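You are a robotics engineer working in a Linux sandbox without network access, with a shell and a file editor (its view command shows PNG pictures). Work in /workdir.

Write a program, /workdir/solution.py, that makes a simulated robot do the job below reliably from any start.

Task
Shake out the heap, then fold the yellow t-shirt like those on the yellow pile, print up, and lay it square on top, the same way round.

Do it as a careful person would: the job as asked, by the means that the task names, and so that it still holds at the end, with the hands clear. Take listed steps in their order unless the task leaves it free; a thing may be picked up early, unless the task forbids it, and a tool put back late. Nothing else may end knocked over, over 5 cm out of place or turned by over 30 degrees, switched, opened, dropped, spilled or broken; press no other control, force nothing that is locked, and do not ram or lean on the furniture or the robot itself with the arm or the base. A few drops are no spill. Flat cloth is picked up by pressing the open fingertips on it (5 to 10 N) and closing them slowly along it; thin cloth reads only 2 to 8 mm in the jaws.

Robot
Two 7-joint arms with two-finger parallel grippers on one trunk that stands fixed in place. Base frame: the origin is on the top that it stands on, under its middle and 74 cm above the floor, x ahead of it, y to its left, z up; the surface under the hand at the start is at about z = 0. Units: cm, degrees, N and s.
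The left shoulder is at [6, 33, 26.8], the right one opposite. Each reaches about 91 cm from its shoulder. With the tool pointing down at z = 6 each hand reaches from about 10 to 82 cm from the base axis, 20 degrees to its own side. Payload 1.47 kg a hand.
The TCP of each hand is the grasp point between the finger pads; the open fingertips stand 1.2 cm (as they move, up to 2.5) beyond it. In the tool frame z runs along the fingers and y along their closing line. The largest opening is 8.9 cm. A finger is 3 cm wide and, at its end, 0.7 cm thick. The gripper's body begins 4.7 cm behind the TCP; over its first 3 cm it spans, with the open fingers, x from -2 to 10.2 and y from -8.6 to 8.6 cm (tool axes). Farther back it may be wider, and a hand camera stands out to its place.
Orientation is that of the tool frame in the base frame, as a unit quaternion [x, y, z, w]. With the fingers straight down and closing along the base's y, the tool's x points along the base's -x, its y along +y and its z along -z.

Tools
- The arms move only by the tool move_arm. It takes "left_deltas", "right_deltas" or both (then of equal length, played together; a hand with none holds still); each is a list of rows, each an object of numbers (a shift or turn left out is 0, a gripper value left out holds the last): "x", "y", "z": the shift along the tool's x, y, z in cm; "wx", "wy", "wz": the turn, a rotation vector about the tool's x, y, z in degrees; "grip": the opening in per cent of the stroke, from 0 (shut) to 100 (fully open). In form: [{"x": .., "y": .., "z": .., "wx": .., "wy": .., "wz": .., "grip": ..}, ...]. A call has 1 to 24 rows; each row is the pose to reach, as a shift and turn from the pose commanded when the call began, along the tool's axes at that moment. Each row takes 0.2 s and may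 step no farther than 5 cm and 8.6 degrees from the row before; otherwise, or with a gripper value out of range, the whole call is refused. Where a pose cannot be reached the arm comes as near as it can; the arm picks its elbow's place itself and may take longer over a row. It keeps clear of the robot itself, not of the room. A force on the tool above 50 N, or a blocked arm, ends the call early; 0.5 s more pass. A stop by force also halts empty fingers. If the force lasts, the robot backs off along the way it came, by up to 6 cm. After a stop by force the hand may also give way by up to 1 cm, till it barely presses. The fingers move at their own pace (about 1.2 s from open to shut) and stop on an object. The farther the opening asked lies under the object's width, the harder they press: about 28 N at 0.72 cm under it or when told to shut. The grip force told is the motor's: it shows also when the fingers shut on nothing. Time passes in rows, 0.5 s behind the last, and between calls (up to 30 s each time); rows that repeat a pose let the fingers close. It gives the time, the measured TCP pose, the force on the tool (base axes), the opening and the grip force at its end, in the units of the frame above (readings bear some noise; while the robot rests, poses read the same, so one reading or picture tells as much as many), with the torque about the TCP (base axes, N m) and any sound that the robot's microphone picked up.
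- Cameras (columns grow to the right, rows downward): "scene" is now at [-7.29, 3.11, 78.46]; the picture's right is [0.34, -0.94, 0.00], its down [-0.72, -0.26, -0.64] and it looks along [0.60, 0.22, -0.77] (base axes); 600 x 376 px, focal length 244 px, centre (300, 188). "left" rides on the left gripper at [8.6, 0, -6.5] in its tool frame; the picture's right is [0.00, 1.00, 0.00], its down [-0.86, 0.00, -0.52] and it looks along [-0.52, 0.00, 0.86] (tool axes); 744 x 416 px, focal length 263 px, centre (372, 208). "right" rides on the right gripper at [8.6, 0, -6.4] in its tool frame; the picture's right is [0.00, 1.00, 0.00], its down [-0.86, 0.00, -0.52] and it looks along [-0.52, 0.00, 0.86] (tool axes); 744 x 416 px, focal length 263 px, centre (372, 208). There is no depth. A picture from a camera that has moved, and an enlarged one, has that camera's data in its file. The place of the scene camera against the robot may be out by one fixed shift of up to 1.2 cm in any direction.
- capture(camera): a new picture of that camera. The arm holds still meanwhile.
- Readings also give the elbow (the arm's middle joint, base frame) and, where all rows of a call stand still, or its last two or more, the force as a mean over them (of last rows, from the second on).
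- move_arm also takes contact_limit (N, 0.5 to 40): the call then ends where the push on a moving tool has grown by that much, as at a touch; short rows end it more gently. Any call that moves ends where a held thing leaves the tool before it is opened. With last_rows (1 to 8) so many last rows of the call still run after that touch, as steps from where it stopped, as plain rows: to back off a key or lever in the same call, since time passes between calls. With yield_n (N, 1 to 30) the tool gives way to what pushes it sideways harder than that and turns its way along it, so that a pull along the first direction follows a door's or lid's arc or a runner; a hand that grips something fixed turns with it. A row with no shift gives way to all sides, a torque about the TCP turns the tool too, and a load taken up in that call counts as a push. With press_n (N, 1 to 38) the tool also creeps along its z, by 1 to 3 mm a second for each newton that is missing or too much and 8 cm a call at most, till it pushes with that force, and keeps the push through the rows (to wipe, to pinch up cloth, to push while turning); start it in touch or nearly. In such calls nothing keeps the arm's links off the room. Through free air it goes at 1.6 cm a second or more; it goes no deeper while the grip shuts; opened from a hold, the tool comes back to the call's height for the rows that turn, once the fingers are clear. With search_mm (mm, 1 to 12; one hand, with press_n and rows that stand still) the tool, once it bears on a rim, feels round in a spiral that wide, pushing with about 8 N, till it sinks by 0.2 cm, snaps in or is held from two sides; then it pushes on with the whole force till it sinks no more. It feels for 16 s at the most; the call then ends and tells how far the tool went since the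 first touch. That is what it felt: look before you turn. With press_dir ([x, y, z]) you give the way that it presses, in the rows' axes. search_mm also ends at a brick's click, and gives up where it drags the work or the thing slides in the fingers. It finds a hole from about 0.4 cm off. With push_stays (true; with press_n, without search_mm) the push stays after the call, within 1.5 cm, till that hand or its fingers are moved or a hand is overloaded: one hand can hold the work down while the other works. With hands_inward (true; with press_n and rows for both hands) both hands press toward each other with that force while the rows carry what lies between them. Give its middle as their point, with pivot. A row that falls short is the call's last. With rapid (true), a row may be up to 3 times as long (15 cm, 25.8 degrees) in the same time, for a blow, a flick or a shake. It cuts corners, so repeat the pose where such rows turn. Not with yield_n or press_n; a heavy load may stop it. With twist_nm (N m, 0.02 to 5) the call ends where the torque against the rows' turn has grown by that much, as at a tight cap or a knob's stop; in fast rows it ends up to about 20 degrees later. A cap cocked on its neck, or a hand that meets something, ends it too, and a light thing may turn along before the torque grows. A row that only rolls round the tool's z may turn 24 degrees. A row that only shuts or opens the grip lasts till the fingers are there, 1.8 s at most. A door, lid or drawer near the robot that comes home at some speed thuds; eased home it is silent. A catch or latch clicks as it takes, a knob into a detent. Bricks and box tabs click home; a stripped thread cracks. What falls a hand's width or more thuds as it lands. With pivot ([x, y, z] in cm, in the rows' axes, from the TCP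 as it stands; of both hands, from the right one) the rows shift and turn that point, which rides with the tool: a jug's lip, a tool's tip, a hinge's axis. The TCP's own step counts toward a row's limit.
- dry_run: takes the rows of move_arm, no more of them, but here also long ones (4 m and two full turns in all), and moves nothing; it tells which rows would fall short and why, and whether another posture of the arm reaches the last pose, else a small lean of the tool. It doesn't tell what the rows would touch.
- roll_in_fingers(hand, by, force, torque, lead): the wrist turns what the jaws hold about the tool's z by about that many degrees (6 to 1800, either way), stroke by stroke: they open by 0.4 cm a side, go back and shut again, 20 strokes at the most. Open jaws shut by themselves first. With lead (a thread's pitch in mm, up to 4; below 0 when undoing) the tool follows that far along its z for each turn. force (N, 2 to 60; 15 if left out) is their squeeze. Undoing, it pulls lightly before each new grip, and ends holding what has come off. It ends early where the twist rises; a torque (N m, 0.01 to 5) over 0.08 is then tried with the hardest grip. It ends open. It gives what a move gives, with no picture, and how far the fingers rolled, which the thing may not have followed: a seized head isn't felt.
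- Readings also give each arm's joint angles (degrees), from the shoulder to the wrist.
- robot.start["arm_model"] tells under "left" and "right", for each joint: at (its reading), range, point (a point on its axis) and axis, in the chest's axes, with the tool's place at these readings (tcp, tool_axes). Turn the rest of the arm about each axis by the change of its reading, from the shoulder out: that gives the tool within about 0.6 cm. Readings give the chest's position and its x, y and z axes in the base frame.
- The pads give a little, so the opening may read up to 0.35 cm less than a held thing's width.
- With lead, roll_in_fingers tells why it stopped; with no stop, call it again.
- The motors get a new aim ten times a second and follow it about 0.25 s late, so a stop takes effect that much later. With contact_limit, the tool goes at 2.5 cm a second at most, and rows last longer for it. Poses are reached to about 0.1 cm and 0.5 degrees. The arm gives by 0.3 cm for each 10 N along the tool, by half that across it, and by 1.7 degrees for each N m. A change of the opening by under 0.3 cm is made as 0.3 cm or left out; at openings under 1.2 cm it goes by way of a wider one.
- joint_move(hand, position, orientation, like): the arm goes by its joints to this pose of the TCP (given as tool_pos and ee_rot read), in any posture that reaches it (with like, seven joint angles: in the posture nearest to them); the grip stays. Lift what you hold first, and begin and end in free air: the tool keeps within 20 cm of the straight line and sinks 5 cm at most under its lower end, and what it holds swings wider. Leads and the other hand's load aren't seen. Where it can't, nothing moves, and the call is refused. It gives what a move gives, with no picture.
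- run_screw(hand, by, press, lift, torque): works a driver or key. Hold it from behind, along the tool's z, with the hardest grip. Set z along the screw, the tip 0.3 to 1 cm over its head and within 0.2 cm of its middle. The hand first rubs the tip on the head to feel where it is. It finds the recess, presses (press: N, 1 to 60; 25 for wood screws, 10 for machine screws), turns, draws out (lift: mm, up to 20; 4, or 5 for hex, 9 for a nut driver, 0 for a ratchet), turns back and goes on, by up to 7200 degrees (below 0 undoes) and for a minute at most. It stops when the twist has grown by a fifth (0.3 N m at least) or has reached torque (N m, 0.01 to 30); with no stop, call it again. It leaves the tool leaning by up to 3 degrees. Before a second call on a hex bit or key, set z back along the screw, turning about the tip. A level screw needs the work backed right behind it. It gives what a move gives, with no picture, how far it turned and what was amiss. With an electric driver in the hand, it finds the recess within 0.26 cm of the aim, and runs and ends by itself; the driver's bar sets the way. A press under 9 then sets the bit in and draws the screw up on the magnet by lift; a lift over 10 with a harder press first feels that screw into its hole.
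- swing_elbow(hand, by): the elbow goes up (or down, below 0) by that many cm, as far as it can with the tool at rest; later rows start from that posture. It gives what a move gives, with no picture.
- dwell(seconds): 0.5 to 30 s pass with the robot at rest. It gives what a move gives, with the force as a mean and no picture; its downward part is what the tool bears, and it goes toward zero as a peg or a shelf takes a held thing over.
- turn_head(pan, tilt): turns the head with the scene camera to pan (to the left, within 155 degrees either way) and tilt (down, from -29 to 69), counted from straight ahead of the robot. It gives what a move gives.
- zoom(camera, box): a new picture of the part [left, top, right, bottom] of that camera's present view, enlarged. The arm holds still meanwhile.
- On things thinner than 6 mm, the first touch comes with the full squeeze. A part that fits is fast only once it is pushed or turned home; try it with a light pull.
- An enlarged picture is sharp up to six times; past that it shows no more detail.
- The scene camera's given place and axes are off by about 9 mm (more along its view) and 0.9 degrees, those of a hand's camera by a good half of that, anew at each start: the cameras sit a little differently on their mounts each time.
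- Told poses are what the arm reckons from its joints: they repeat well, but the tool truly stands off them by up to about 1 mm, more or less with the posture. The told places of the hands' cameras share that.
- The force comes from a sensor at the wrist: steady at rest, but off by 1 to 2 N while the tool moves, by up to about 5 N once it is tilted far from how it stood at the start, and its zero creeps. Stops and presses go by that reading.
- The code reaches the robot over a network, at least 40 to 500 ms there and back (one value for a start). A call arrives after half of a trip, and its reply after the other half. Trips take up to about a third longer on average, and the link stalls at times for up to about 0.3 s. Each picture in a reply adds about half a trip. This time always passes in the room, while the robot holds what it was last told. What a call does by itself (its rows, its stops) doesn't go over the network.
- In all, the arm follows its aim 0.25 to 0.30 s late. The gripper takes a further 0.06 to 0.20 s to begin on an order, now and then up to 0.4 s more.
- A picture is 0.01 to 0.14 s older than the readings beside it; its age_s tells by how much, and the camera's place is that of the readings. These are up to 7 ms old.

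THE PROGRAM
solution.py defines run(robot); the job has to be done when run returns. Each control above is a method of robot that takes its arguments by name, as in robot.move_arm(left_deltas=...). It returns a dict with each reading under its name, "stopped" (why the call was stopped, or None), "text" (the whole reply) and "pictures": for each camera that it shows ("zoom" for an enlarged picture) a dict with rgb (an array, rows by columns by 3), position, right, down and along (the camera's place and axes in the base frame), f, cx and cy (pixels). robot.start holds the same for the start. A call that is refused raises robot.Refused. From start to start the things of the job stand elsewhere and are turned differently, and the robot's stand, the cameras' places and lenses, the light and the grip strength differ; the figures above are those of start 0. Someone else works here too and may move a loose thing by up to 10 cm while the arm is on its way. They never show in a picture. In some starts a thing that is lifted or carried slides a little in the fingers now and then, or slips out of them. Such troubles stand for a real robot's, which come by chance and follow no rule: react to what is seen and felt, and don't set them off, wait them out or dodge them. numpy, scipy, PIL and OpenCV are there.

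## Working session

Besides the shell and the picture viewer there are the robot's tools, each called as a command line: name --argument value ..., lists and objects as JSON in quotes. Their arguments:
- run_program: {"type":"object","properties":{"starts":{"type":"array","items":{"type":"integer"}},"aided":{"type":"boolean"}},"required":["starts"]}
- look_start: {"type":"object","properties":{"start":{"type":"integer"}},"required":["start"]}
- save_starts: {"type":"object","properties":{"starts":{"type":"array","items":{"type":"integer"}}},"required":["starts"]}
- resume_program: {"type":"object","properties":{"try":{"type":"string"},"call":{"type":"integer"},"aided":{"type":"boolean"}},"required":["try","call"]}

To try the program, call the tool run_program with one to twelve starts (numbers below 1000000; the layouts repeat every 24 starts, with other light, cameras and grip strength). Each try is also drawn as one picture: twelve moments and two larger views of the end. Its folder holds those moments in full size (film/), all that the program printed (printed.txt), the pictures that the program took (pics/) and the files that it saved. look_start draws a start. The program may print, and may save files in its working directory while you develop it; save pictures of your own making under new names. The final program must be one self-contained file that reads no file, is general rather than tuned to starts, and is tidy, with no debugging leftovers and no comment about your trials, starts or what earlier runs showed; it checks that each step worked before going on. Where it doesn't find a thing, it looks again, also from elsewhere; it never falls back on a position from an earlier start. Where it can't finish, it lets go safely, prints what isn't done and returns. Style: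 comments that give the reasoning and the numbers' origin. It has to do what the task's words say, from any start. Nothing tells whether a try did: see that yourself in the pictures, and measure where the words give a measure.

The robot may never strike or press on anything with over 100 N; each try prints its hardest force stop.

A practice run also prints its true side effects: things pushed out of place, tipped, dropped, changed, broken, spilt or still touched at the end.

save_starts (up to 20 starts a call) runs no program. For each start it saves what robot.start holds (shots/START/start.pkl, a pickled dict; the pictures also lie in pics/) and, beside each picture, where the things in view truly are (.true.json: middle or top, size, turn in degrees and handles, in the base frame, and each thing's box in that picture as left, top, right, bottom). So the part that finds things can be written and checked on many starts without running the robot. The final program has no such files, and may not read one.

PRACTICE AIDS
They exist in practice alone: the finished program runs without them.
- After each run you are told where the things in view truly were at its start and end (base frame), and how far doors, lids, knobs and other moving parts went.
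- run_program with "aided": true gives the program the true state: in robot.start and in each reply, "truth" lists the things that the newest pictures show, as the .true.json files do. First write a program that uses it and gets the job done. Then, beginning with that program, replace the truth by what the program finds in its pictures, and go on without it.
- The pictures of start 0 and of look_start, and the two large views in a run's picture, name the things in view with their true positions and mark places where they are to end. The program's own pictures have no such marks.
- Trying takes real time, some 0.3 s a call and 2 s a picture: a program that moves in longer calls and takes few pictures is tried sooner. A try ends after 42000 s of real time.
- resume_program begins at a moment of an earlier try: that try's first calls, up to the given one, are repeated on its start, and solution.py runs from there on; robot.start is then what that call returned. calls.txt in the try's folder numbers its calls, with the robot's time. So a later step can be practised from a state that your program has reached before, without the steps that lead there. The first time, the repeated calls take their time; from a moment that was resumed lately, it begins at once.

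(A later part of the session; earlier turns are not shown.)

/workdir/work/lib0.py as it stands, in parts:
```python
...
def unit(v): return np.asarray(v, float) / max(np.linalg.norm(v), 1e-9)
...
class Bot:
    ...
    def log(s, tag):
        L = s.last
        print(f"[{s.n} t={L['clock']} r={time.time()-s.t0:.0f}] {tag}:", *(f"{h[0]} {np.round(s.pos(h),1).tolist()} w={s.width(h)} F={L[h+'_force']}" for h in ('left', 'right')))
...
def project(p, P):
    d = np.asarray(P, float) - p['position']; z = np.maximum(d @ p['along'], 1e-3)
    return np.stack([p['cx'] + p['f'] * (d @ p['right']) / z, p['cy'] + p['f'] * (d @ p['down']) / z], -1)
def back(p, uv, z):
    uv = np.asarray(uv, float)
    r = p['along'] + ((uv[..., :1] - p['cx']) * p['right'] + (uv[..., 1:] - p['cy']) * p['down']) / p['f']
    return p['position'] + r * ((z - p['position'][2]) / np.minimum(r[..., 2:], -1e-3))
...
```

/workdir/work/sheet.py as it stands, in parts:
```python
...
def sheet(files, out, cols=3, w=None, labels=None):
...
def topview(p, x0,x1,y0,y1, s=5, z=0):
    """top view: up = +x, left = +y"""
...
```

View /workdir/work/a.png

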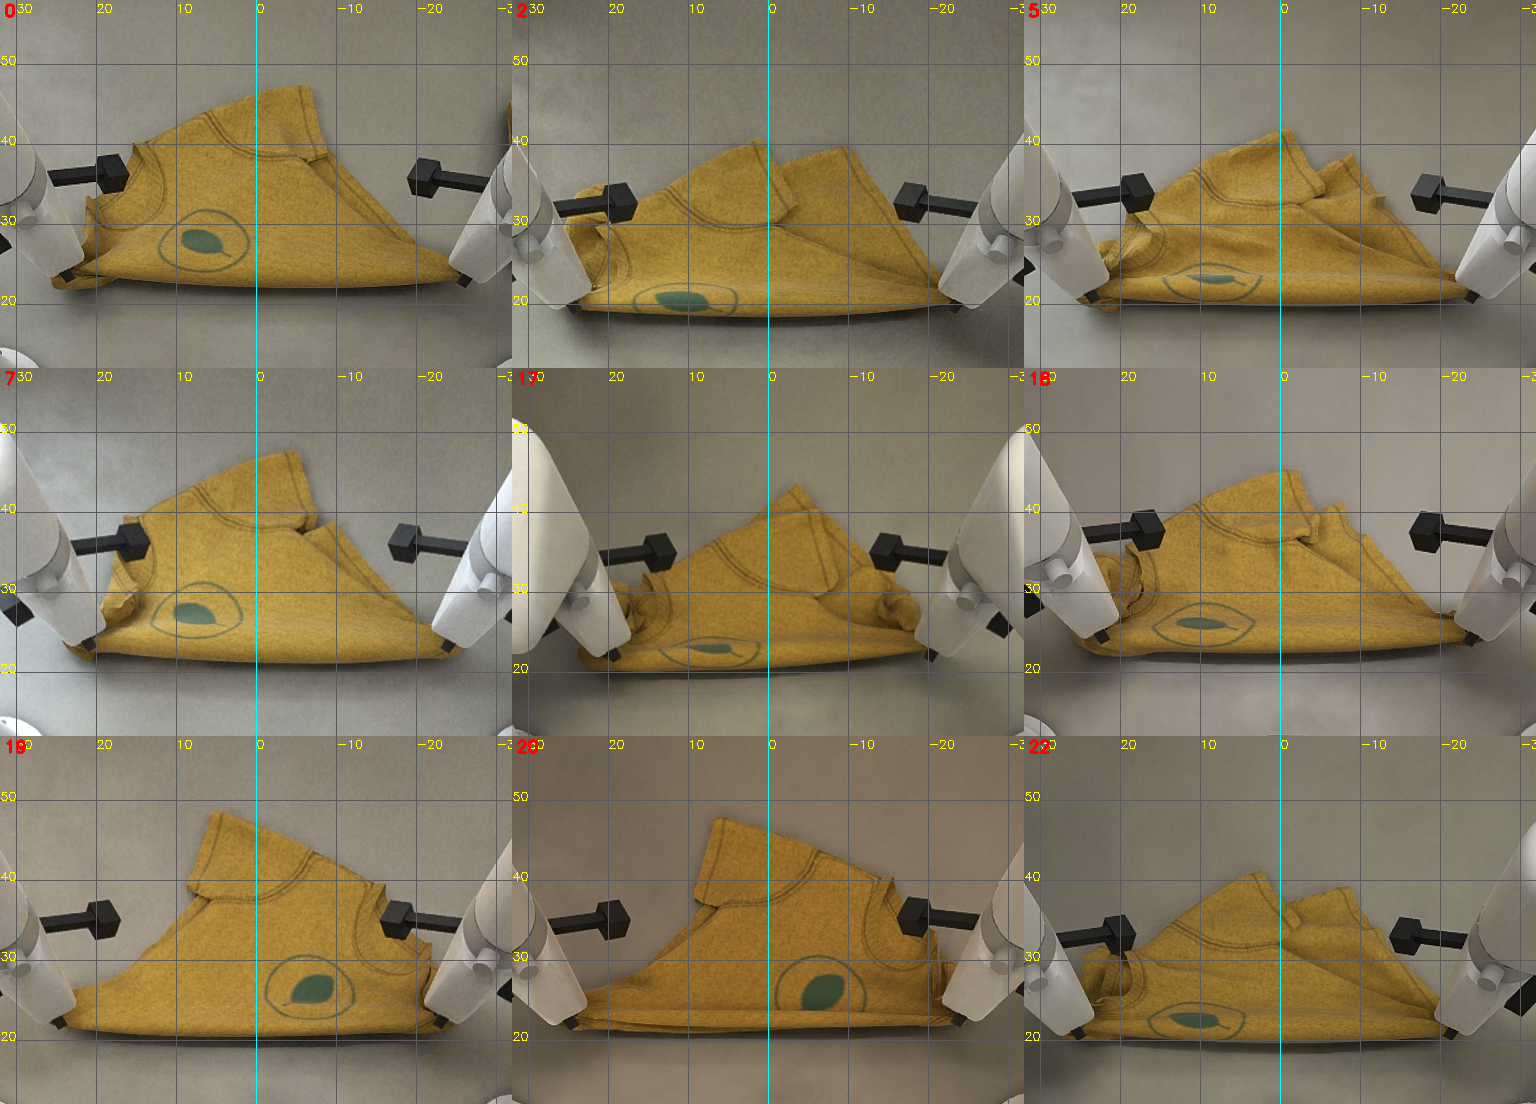

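View /workdir/work/b.png

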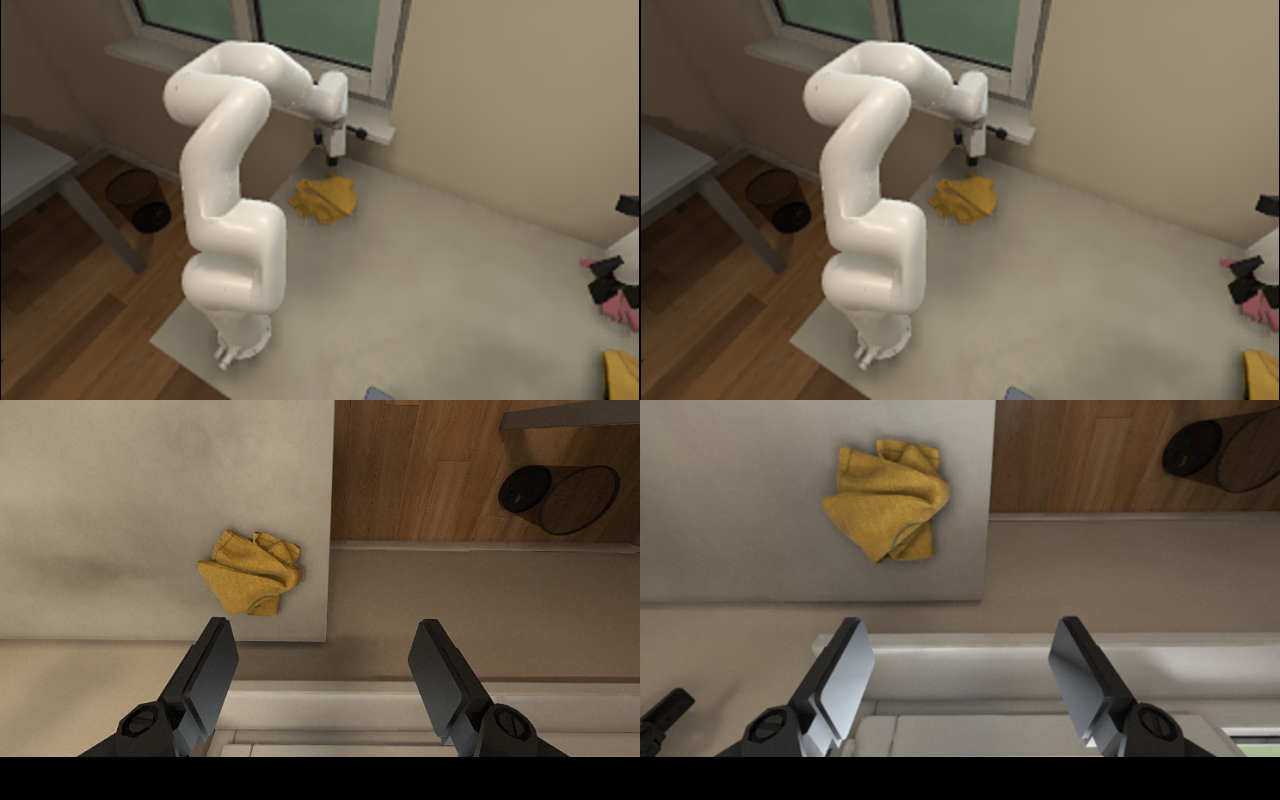

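```bash
cd /workdir; ls runs/009_start0/*.pkl; python3 -c "
import sys,glob,pickle; sys.path.insert(0,'work')
from sheet import *
S=[0,2,5,7,17,18,19,20,22]
ims=[];lab=[]
for s in S:
  for tag,B in (('p03_right',(18,52,-8,44)),('p05_left',(18,52,-32,20))):
    p=pickle.load(open(f'runs/009_start{s}/{tag}.pkl','rb'))
    im=topview(p,*B,s=8,z=0.5)[0]
    for k,c in enumerate(p['truth'][0]['own_corners']):
        cv2.circle(im,(int((B[3]-c[1])*8),int((B[1]-c[0])*8)),4,(0,0,255) if k<2 else (255,0,0),1)
    ims.append(im); lab.append(s)
sheet(ims,'work/a.png',4,labels=lab)"
```

```text
runs/009_start0/p01_left.pkl
runs/009_start0/p02_scene.pkl
runs/009_start0/p03_right.pkl
runs/009_start0/p04_scene.pkl
runs/009_start0/p05_left.pkl
runs/009_start0/p06_scene.pkl
runs/009_start0/p07_scene.pkl
runs/009_start0/p08_scene.pkl
runs/009_start0/p09_zoom.pkl
```

View /workdir/work/a.png

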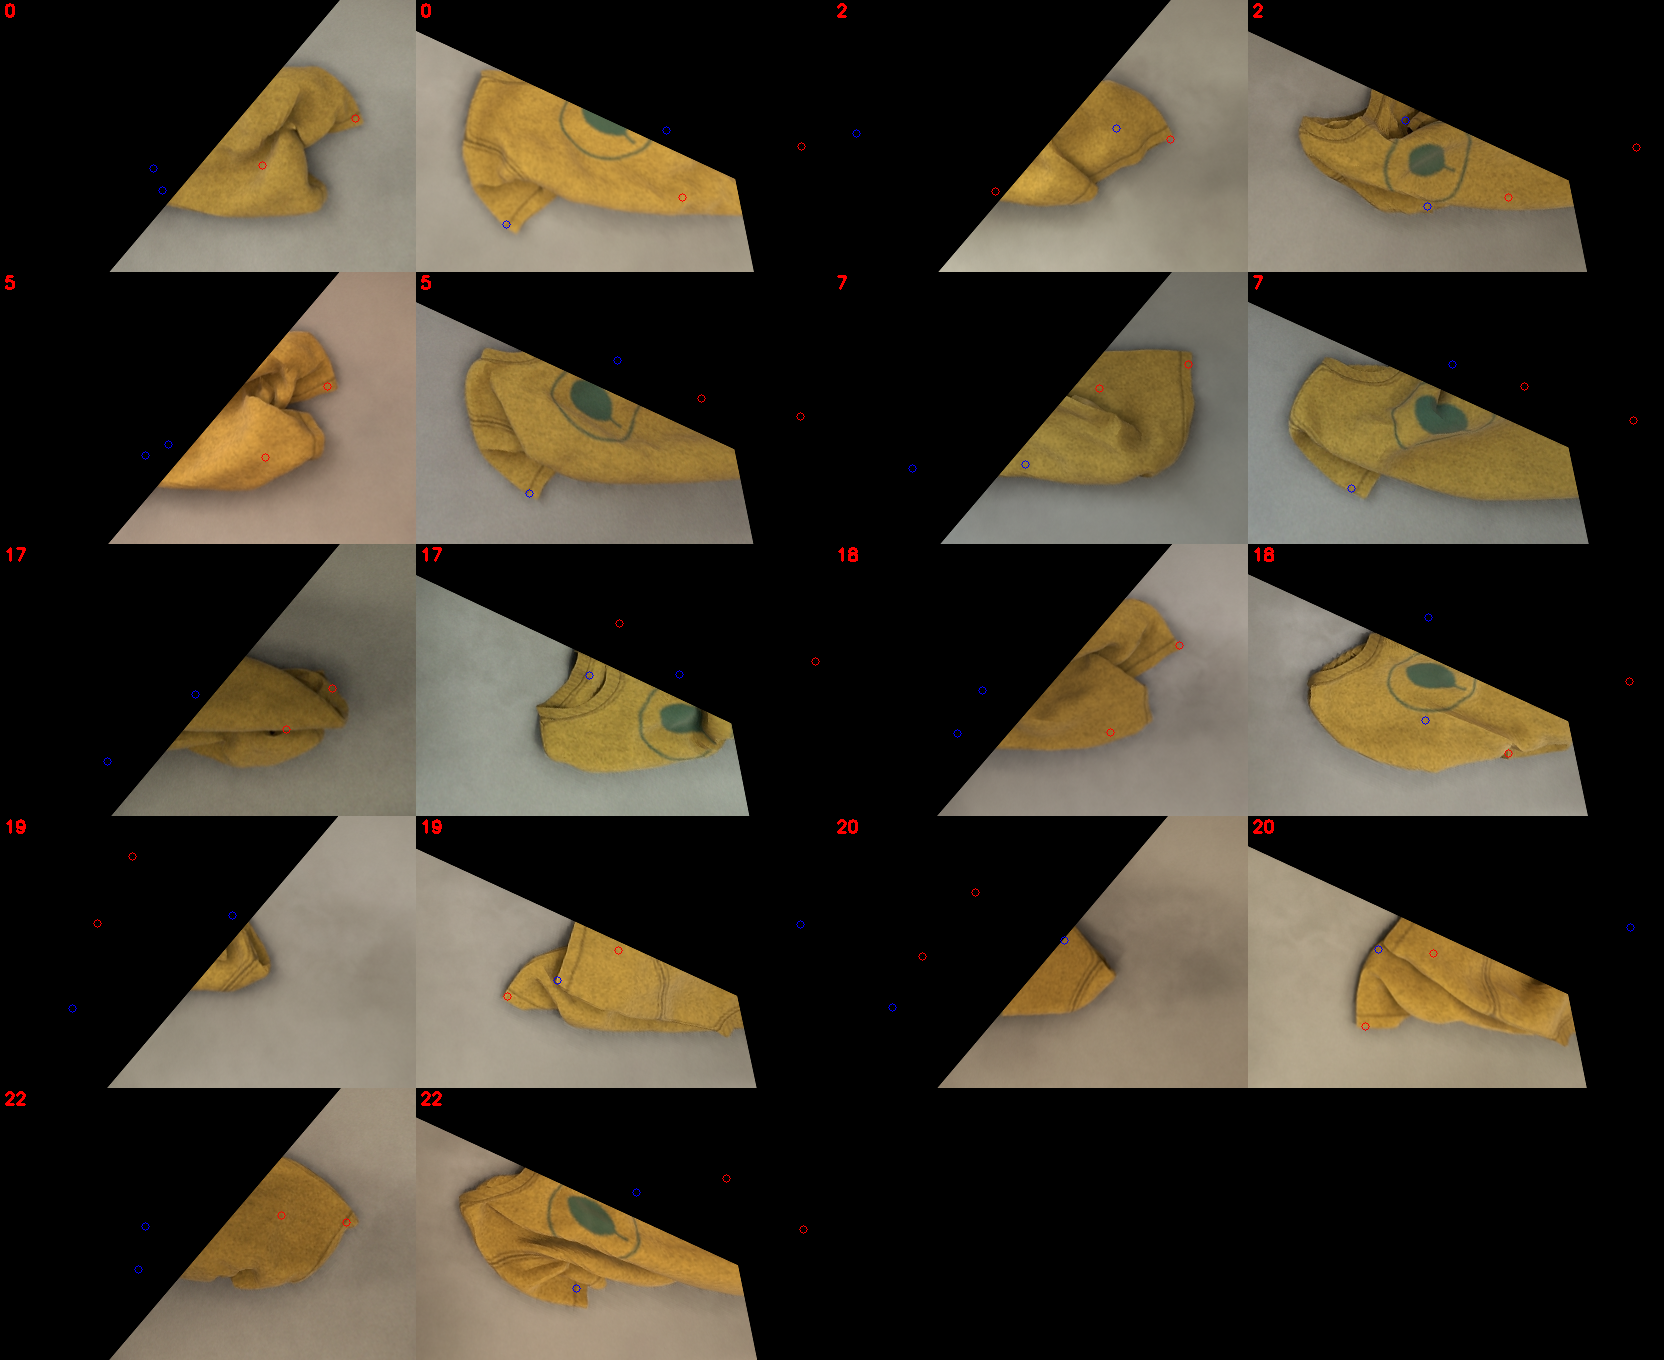

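```bash
cd /workdir
python3 -c "
import sys,glob,pickle; sys.path.insert(0,'work')
from sheet import *
a=cv2.imread('shots/13/pics/000_scene.png'); b=cv2.imread('shots/13/pics/000_right.png'); c=cv2.imread('shots/16/pics/000_scene.png'); d=cv2.imread('shots/16/pics/000_right.png')
def cr(im,x,y,w=150,h=100,k=4):
    o=cv2.resize(im[y:y+h,x:x+w],None,fx=k,fy=k,interpolation=cv2.INTER_CUBIC)
    for i in range(0,w,25): cv2.putText(o,str(x+i),(i*k,10),0,0.4,(0,0,255)); cv2.line(o,(i*k,0),(i*k,20),(0,0,255))
    for i in range(0,h,25): cv2.putText(o,str(y+i),(0,i*k+10),0,0.4,(0,0,255)); cv2.line(o,(0,i*k),(20,i*k),(0,0,255))
    return o
sheet([cr(c,225,70),cv2.resize(d,(600,335)),cr(cv2.imread('shots/8/pics/000_scene.png'),240,276),cv2.resize(cv2.imread(sorted(glob.glob('runs/008_start22/pics/*right.png'))[-1]),(600,335))],'work/a.png',2)"
```

```text
(no output)
```

View /workdir/work/a.png

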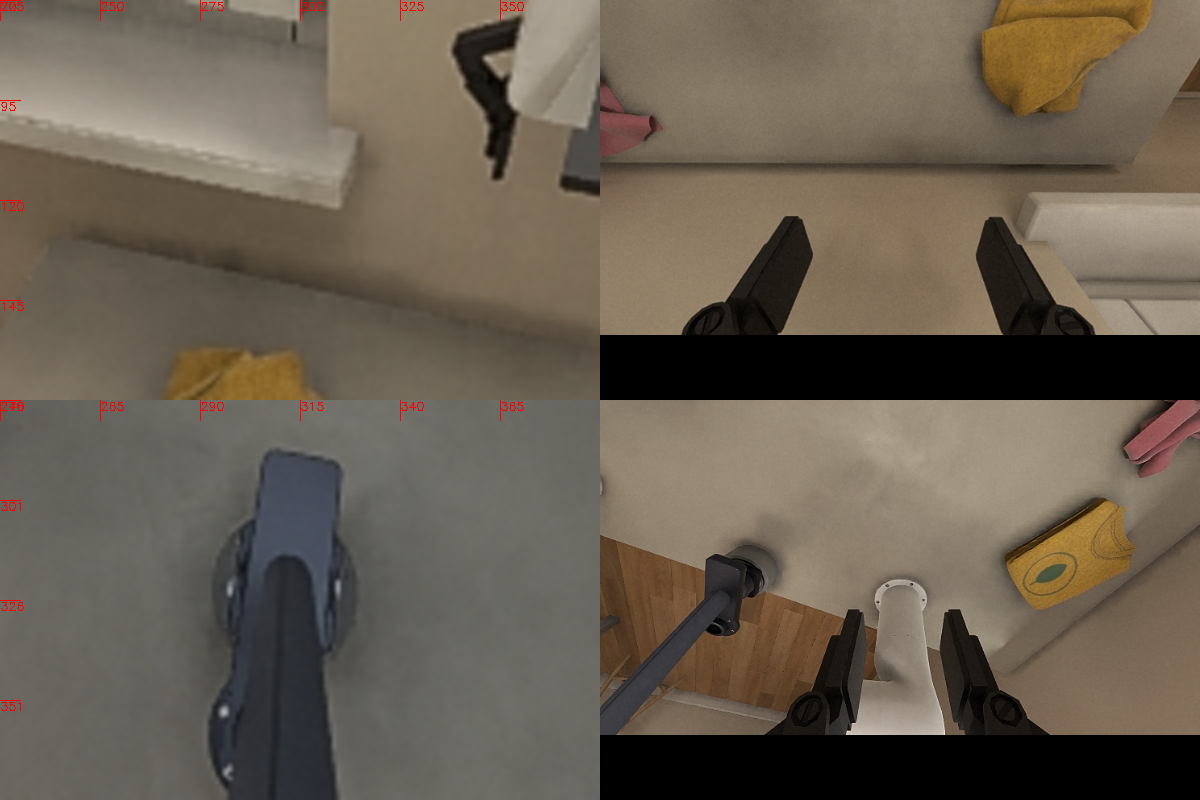

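```bash
cd /workdir; cat > work/t2.py <<'E'
import sys,glob,pickle; sys.path.insert(0,'work')
from lib0 import *
np.set_printoptions(precision=1,suppress=True)
def ray(p,uv): return unit(p['along']+((uv[0]-p['cx'])*p['right']+(uv[1]-p['cy'])*p['down'])/p['f'])
def tri(*a):
    M=np.zeros((3,3));v=np.zeros(3)
    for p,uv in a:
        r=ray(p,uv);Q=np.eye(3)-np.outer(r,r);M+=Q;v+=Q@p['position']
    return np.linalg.solve(M,v)
P=pickle.load(open('shots/16/start.pkl','rb'))['pictures']; s,r=P['scene'],P['right']; k=744/600
print('sill front top end',tri((s,(310.5,114.5)),(r,(440*k,202*k))),'front low',tri((s,(310,122)),(r,(430*k,193*k))),'wall top',tri((s,(314.5,103)),(r,(428*k,241*k))))
print('table corner',back(s,(238,129),0),back(r,(533*k,163*k),0))
r=pickle.load(open('runs/008_start22/p03_right.pkl','rb')); s=pickle.load(open('shots/22/start.pkl','rb'))['pictures']['scene']
print('mast bracket',tri((s,(307,332)),(r,(108*k,158*k))),tri((s,(328,334)),(r,(142*k,156*k))), 'foot',back(r,(175*k,170*k),0),back(r,(155*k,144*k),0))
for z in (20,30): print(back(r,(30*k,290*k),z))
E
python3 work/t2.py
```

```text
sill front top end [53.7 17.3 18.3] front low [53.9 17.4 15.7] wall top [59.5 17.6 18.3]
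table corner [58.5 46.2  0. ] [58.7 47.6  0. ]
mast bracket [ 6.1  4.  10.2] [ 7.4 -0.2  8.2] foot [-0.4 -3.9  0. ] [4.5 1.1 0. ]
[-21.7   8.5  20. ]
[ 4.8 -3.8 30. ]
```

```bash
cd /workdir
cat > work/t3.py <<'E'
import sys,glob,pickle; sys.path.insert(0,'work')
from lib0 import *
from sheet import sheet
def plan(p,B,s,z=0):
    X,Y=np.meshgrid(np.arange(B[1],B[0],-1/s),np.arange(B[3],B[2],-1/s),indexing='ij')
    uv=project(p,np.dstack([X,Y,np.full_like(X,z)])).astype('f')-.5
    return cv2.remap(cv2.GaussianBlur(p['rgb'],(0,0),1),uv[...,0],uv[...,1],cv2.INTER_LINEAR),X,Y
ims=[]
for s in (1,3,8,11,13,18):
    P=pickle.load(open(sorted(glob.glob(f'runs/*_start{s}/survey.pkl'))[-1],'rb'))[-3:]
    st=pickle.load(open(f'shots/{s}/start.pkl','rb'))['pictures']
    for p in [st['scene'],P[-2],P[-1],st['left'],st['right']]:
        im,X,Y=plan(p,(-75,95,-100,75),2); l=np.log(im.astype('f')+4); w=l[...,0]-l[...,2]
        ok=im.sum(-1)>0; ref=np.percentile(w[ok&(np.hypot(X-20,Y+5)<45)],30) if (ok&(np.hypot(X-20,Y+5)<45)).any() else 0
        v=cv2.applyColorMap(((w-ref+0.15)/0.5*255).clip(0,255).astype('uint8'),cv2.COLORMAP_TURBO); v[~ok]=0
        ims.append(v)
sheet(ims,'work/a.png',5,w=300)
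E
python3 work/t3.py
```

```text
(no output)
```

View /workdir/work/a.png

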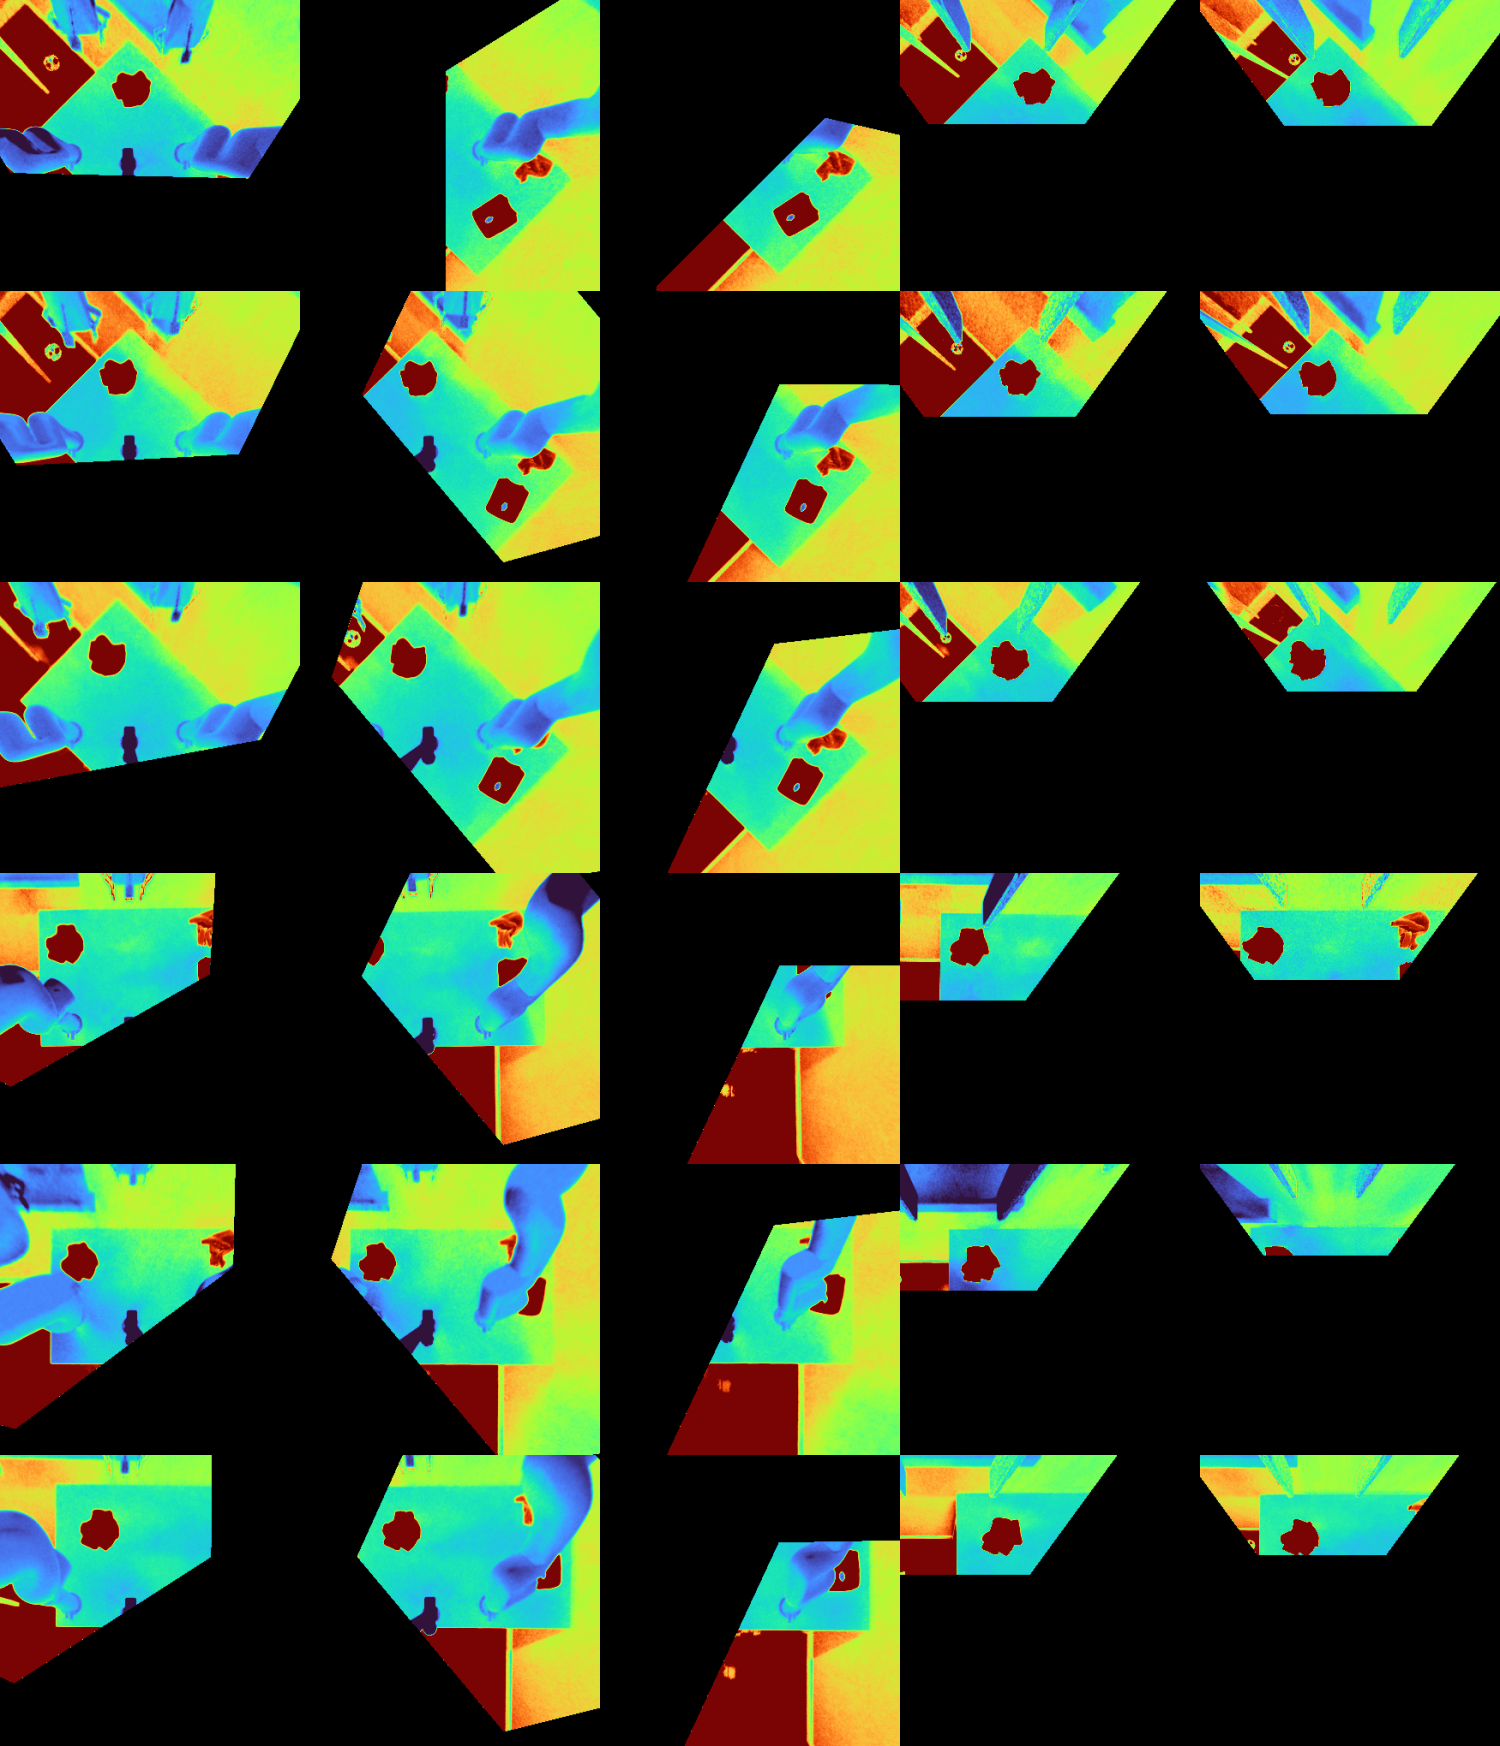

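```bash
cd /workdir; mkdir -p src; cat > src/a_geo.py <<'E'
import numpy as np
import cv2
from scipy import ndimage, optimize
from scipy.spatial.transform import Rotation

LEFT, RIGHT = "left", "right"
HANDS = (LEFT, RIGHT)
OTHER = {LEFT: RIGHT, RIGHT: LEFT}
SHOULDER = {LEFT: np.array([6.0, 33.0, 26.8]), RIGHT: np.array([6.0, -33.0, 26.8])}
UP = np.array([0.0, 0.0, 1.0])


class Trouble(Exception):
    """A step did not work; the text says what was seen or felt."""


# ------------------------------------------------------------------ geometry

def vec(*values):
    return np.array(values, float)


def norm(v):
    return np.linalg.norm(v, axis=-1)


def unit(v):
    v = np.asarray(v, float)
    return v / np.maximum(norm(v), 1e-9)[..., None]


def wrap(angle, half=180.0):
    return (angle + half) % (2 * half) - half


def heading(v):
    return np.degrees(np.arctan2(v[..., 1], v[..., 0]))


def along(angle):
    return np.stack([np.cos(np.radians(angle)), np.sin(np.radians(angle))], -1)


def left_of(v):
    return np.stack([-v[..., 1], v[..., 0]], -1)


def bearing(hand, point):
    return heading(np.asarray(point)[..., :2] - SHOULDER[hand][:2])


# A pose is [x, y, z, yaw, lean_x, lean_y]: yaw is the heading of the tool's x (the
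# camera's side), lean is the way and the angle by which the fingers leave the vertical.
# Yaw is kept within 180 degrees of the hand's bearing from its shoulder, so that a
# straight blend of two poses never winds the last joint through its stop.

def pose(hand, xy, z, yaw=None, lean=(0.0, 0.0)):
    out = bearing(hand, xy)
    return np.r_[xy[:2], z, out if yaw is None else out + wrap(yaw - out), lean]


def raised(p, dz):
    return p + vec(0, 0, dz, 0, 0, 0)


def tool_axes(poses):
    poses = np.asarray(poses)
    tilt = np.stack([poses[..., 5], -poses[..., 4], 0 * poses[..., 4]], -1).reshape(-1, 3)
    c, s = along(poses[..., 3]).reshape(-1, 2).T
    upright = np.array([[c, s, 0 * c], [s, -c, 0 * c], [0 * c, 0 * c, 0 * c - 1]]).transpose(2, 0, 1)
    return (Rotation.from_rotvec(tilt, degrees=True).as_matrix() @ upright).reshape(poses.shape[:-1] + (3, 3))


def pose_of(hand, position, axes):
    lean = unit(axes[:2, 2]) * np.degrees(np.arccos(np.clip(-axes[2, 2], -1, 1)))
    x = Rotation.from_rotvec([-lean[1], lean[0], 0], degrees=True).apply(axes[:, 0])
    return pose(hand, position, position[2], heading(x), lean)


# The hand as balls (tool x, y, z, radius): fingertips, linkage, body, camera, wrist.
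# Sizes are those of the robot's description, with the jaws half open.
HAND_BALLS = np.array([
    [0, 2, 0.8, 1.5], [0, -2, 0.8, 1.5], [0, 4.2, -5.5, 2.4], [0, -4.2, -5.5, 2.4],
    [0, 2, -10, 4], [0, -2, -10, 4], [8.6, 0, -7, 2.4], [5.5, 0, -11, 2.2],
    [0, 0, -17, 5.5], [0, 0, -24.7, 5.2]])
# From arm_model: upper arm, forearm, the wrist's side step, and wrist to TCP.
UPPER_ARM, FOREARM, WRIST_STEP, HAND_LENGTH = 29.8, 35.1, 7.6, 24.7
ARM_RADII = vec(6, 5.5, 5.5, 7, 7)


def arm_balls(hand, poses):
    """Balls round hand and arm (elbow up), and how far the wrist is inside its reach."""
    axes = tool_axes(poses)
    balls = poses[..., None, :3] + HAND_BALLS[:, :3] @ np.swapaxes(axes, -1, -2)
    z, shoulder = axes[..., 2], SHOULDER[hand]
    flange = poses[..., :3] - HAND_LENGTH * z
    side = np.cross(UP, unit((poses[..., :3] - shoulder) * vec(1, 1, 0)))
    wrist = flange - WRIST_STEP * unit(np.cross(z, side))
    span = norm(wrist - shoulder)
    d = np.clip(span, 8, UPPER_ARM + FOREARM - 0.01)[..., None]
    ahead = (UPPER_ARM ** 2 - FOREARM ** 2 + d ** 2) / (2 * d)
    line = unit(wrist - shoulder)
    elbow = shoulder + ahead * line + np.sqrt(UPPER_ARM ** 2 - ahead ** 2) * unit(np.cross(line, side))
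    arm = np.stack([wrist, (2 * wrist + elbow) / 3, (wrist + 2 * elbow) / 3, elbow, (elbow + shoulder) / 2], -2)
    # The elbow's range lets the wrist come no nearer to the shoulder than 13.5 cm.
    return (np.concatenate([balls, arm], -2), np.r_[HAND_BALLS[:, 3], ARM_RADII],
            np.minimum(span - 13.5, UPPER_ARM + FOREARM - 1 - span))


def gap_between(left, right):
    a, ra, _ = arm_balls(LEFT, left)
    b, rb, _ = arm_balls(RIGHT, right)
    return (norm(a[..., :, None, :] - b[..., None, :, :]) - ra[:, None] - rb).min((-1, -2))


def post_gap(points, centre, radius, top):
    return np.hypot(np.maximum(norm(points[..., :2] - centre[:2]) - radius, 0), np.maximum(points[..., 2] - top, 0))


class Room:
    """The table top as a rectangle: u runs to the long wall, v along it to the open end."""

    # Triangulated in the pictures: the walls stand 1 cm behind the top, and the window sill
    # juts 5 cm over it, 15 to 19 cm up, along the last 31 cm before the open end.
    WALL_GAP, SILL_DEPTH, SILL_LENGTH, SILL_Z = 0.7, 5.0, 31.0, (15.0, 19.0)

    def __init__(self, angle, low, high):
        self.angle, self.low, self.high = angle, vec(*low), vec(*high)
        self.axes = np.array([along(angle), along(angle + 90)])

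    def inside(self, points):
        """How far points are from the nearest edge of the top (negative: beyond it)."""
        uv = np.asarray(points)[..., :2] @ self.axes.T
        return np.minimum(uv - self.low, self.high - uv).min(-1)

    def free(self, points):
        """How far table points are from an edge and from the feet of the robot."""
        feet = [norm(points[..., :2] - SHOULDER[h][:2]) - 6.5 for h in HANDS]
        return np.min(feet + [norm(points[..., :2]) - 4.5, self.inside(points)], 0)

    def clearance(self, hand, poses):
        """The least room that hand and arm have at these poses, reach and joint stop included."""
        poses = np.asarray(poses)
        balls, radii, reach = arm_balls(hand, poses)
        u, v = np.moveaxis(balls[..., :2] @ self.axes.T, -1, 0)
        z = balls[..., 2]
        sill = norm(np.maximum(np.stack([self.high[0] - self.SILL_DEPTH - u, self.high[1] - self.SILL_LENGTH - v,
                                         np.maximum(self.SILL_Z[0] - z, z - self.SILL_Z[1])], -1), 0))
        own = post_gap(balls, SHOULDER[hand], 6, 34)
        own[..., -3:] = 99
        gaps = np.min([self.high[0] + self.WALL_GAP - u, v - self.low[1] + self.WALL_GAP, sill, own,
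                       post_gap(balls, SHOULDER[OTHER[hand]], 9, 60),
                       post_gap(balls, vec(0, 0), 2.5, 90), post_gap(balls, vec(3, 0), 4.5, 10)], 0)
        wind = (165 - abs(poses[..., 3] - bearing(hand, poses))) / 4
        return np.min([(gaps - radii).min(-1), reach, wind], 0)
E
cat > src/b_see.py <<'E'


# -------------------------------------------------------------------- vision

def project(picture, points):
    d = np.asarray(points, float) - picture["position"]
    depth = np.maximum(d @ picture["along"], 1e-3)
    return np.stack([picture["cx"] + picture["f"] * (d @ picture["right"]) / depth,
                     picture["cy"] + picture["f"] * (d @ picture["down"]) / depth], -1)


def unproject(picture, pixels, z):
    pixels = np.asarray(pixels, float)
    ray = picture["along"] + ((pixels[..., :1] - picture["cx"]) * picture["right"]
                              + (pixels[..., 1:] - picture["cy"]) * picture["down"]) / picture["f"]
    return picture["position"] + ray * (z - picture["position"][2]) / np.minimum(ray[..., 2:], -1e-3)


def log_colour(picture, blur=0.8):
    """Logarithms of red, green and blue: their differences depend little on light and shade."""
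    return np.moveaxis(np.log(cv2.GaussianBlur(picture["rgb"].astype(np.float32), (0, 0), blur) + 4), -1, 0)


def sample(picture, layer, points, outside=np.nan):
    """Values of a per-pixel layer where the picture shows a grid of points."""
    pixels = (project(picture, points) - 0.5).astype(np.float32)
    return cv2.remap(layer.astype(np.float32), pixels[..., 0], pixels[..., 1], cv2.INTER_LINEAR,
                     borderValue=outside)


def find_room(pictures):
    """Fits the table's rectangle. Walls and floor are both warmer in colour than the grey top,
    so red over blue steps up across each of its edges, by 0.06 at the least."""
    ticks = np.arange(-110.0, 110.5)
    grid = np.stack(np.meshgrid(ticks, ticks, [0.0], indexing="ij"), -1)[:, :, 0]
    slopes = []
    for picture in pictures:
        red, _, blue = log_colour(picture, 1.0)
        warmth = cv2.GaussianBlur(sample(picture, red - blue, grid), (5, 5), 1.0)
        slope = np.nan_to_num(np.stack(np.gradient(warmth), -1))
        # Capped, so that the length of an edge counts and not its contrast.
        slopes.append(slope / np.maximum(norm(slope), 0.02)[..., None])
    slope = np.sum(slopes, 0).astype(np.float32)
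    middle = len(ticks) // 2

    def fit(angle):
        turn = cv2.getRotationMatrix2D((middle, middle), -angle, 1)
        turned = cv2.warpAffine(slope, turn, slope.shape[:2]) @ np.array([along(angle), along(angle + 90)]).T
        steps = np.sign(turned) * turned ** 2 / np.maximum(norm(turned), 1e-6)[..., None] * (abs(turned) > 0.9 * norm(turned)[..., None])
        box, total = [[middle - 40, middle + 60], [middle - 70, middle + 50]], 0
        for _ in range(3):
            total = 0
            for k in (0, 1):
                low, high = box[1 - k]
                profile = np.moveaxis(steps[..., k], k, 0)[:, low:high].sum(1)
                box[k] = [np.argmin(profile[:middle - 3]), middle + 25 + np.argmax(profile[middle + 25:])]
                total += profile[box[k][1]] - profile[box[k][0]]
        return total, angle, np.array(box).T - middle

    _, angle, _ = max((fit(a) for a in np.arange(-66, 24, 3.0)), key=lambda f: f[0])
    _, angle, box = max((fit(a) for a in angle + np.arange(-2, 2.1, 0.5)), key=lambda f: f[0])
    return Room(angle, *box)
E
cat > work/t4.py <<'E'
import glob,pickle,time
exec(open('src/a_geo.py').read()+open('src/b_see.py').read())
R={}
for s in range(24):
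    P=pickle.load(open(sorted(glob.glob(f'runs/*_start{s}/survey.pkl'))[-1],'rb'))
    P=P[-2:] if len(P)==3 else [P[2],P[4]]
    st=pickle.load(open(f'shots/{s}/start.pkl','rb'))['pictures']
    t=time.time(); r=find_room(list(st.values())+P); t=time.time()-t
    r2=find_room([st['left'],st['right']])
    print(s,r.angle,r.low,r.high,r.high-r.low,'| hands',r2.angle,r2.high,round(t,2)); R[s]=(r.angle,r.low,r.high)
pickle.dump(R,open('work/rooms.pkl','wb'))
E
python3 work/t4.py
```

```text
0 0.0 [ -6. -31.] [75. 51.] [81. 82.] | hands 0.0 [73. 50.] 0.16
1 -44.5 [-26. -67.] [52. 52.] [ 78. 119.] | hands -44.0 [53. 51.] 0.15
2 1.0 [ -7. -69.] [72. 51.] [ 79. 120.] | hands 0.0 [72. 51.] 0.15
3 -44.5 [-26. -68.] [53. 51.] [ 79. 119.] | hands -46.0 [53. 52.] 0.14
4 -44.5 [-27. -70.] [54. 50.] [ 81. 120.] | hands -46.5 [53. 51.] 0.15
5 0.0 [ -6. -53.] [73. 42.] [79. 95.] | hands 0.5 [73. 41.] 0.16
6 -46.0 [-25. -68.] [54. 52.] [ 79. 120.] | hands -45.0 [54. 51.] 0.17
7 -1.5 [-12. -46.] [68. 49.] [80. 95.] | hands 0.0 [68. 47.] 0.17
8 -44.5 [-27. -60.] [55. 63.] [ 82. 123.] | hands -44.0 [54. 61.] 0.17
9 -45.0 [-26. -63.] [53. 58.] [ 79. 121.] | hands -45.0 [54. 57.] 0.17
10 -45.0 [-27. -67.] [52. 51.] [ 79. 118.] | hands -46.0 [53. 52.] 0.17
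11 1.0 [ -6. -68.] [74. 51.] [ 80. 119.] | hands 0.0 [73. 53.] 0.17
12 -44.5 [-29. -60.] [54. 62.] [ 83. 122.] | hands -44.0 [54. 62.] 0.16
13 0.0 [-21. -72.] [58. 46.] [ 79. 118.] | hands 2.0 [59. 45.] 0.15
14 -44.5 [-27. -60.] [54. 61.] [ 81. 121.] | hands -44.0 [54. 61.] 0.15
15 -44.5 [-26. -70.] [54. 52.] [ 80. 122.] | hands -45.5 [53. 52.] 0.16
16 0.0 [-21. -75.] [59. 46.] [ 80. 121.] | hands 0.0 [59. 46.] 0.16
17 0.0 [-17. -79.] [64. 41.] [ 81. 120.] | hands 0.0 [63. 41.] 0.15
18 0.0 [ -6. -83.] [73. 42.] [ 79. 125.] | hands 0.0 [73. 41.] 0.15
19 0.0 [ -5. -51.] [74. 42.] [79. 93.] | hands 0.0 [73. 40.] 0.16
20 0.0 [-10. -74.] [69. 47.] [ 79. 121.] | hands 0.0 [68. 46.] 0.19
21 -45.0 [-26. -67.] [52. 51.] [ 78. 118.] | hands -44.0 [53. 51.] 0.18
22 0.0 [ -5. -49.] [74. 42.] [79. 91.] | hands 0.0 [74. 42.] 0.18
23 -45.5 [-26. -69.] [53. 51.] [ 79. 120.] | hands -45.0 [53. 51.] 0.18
```

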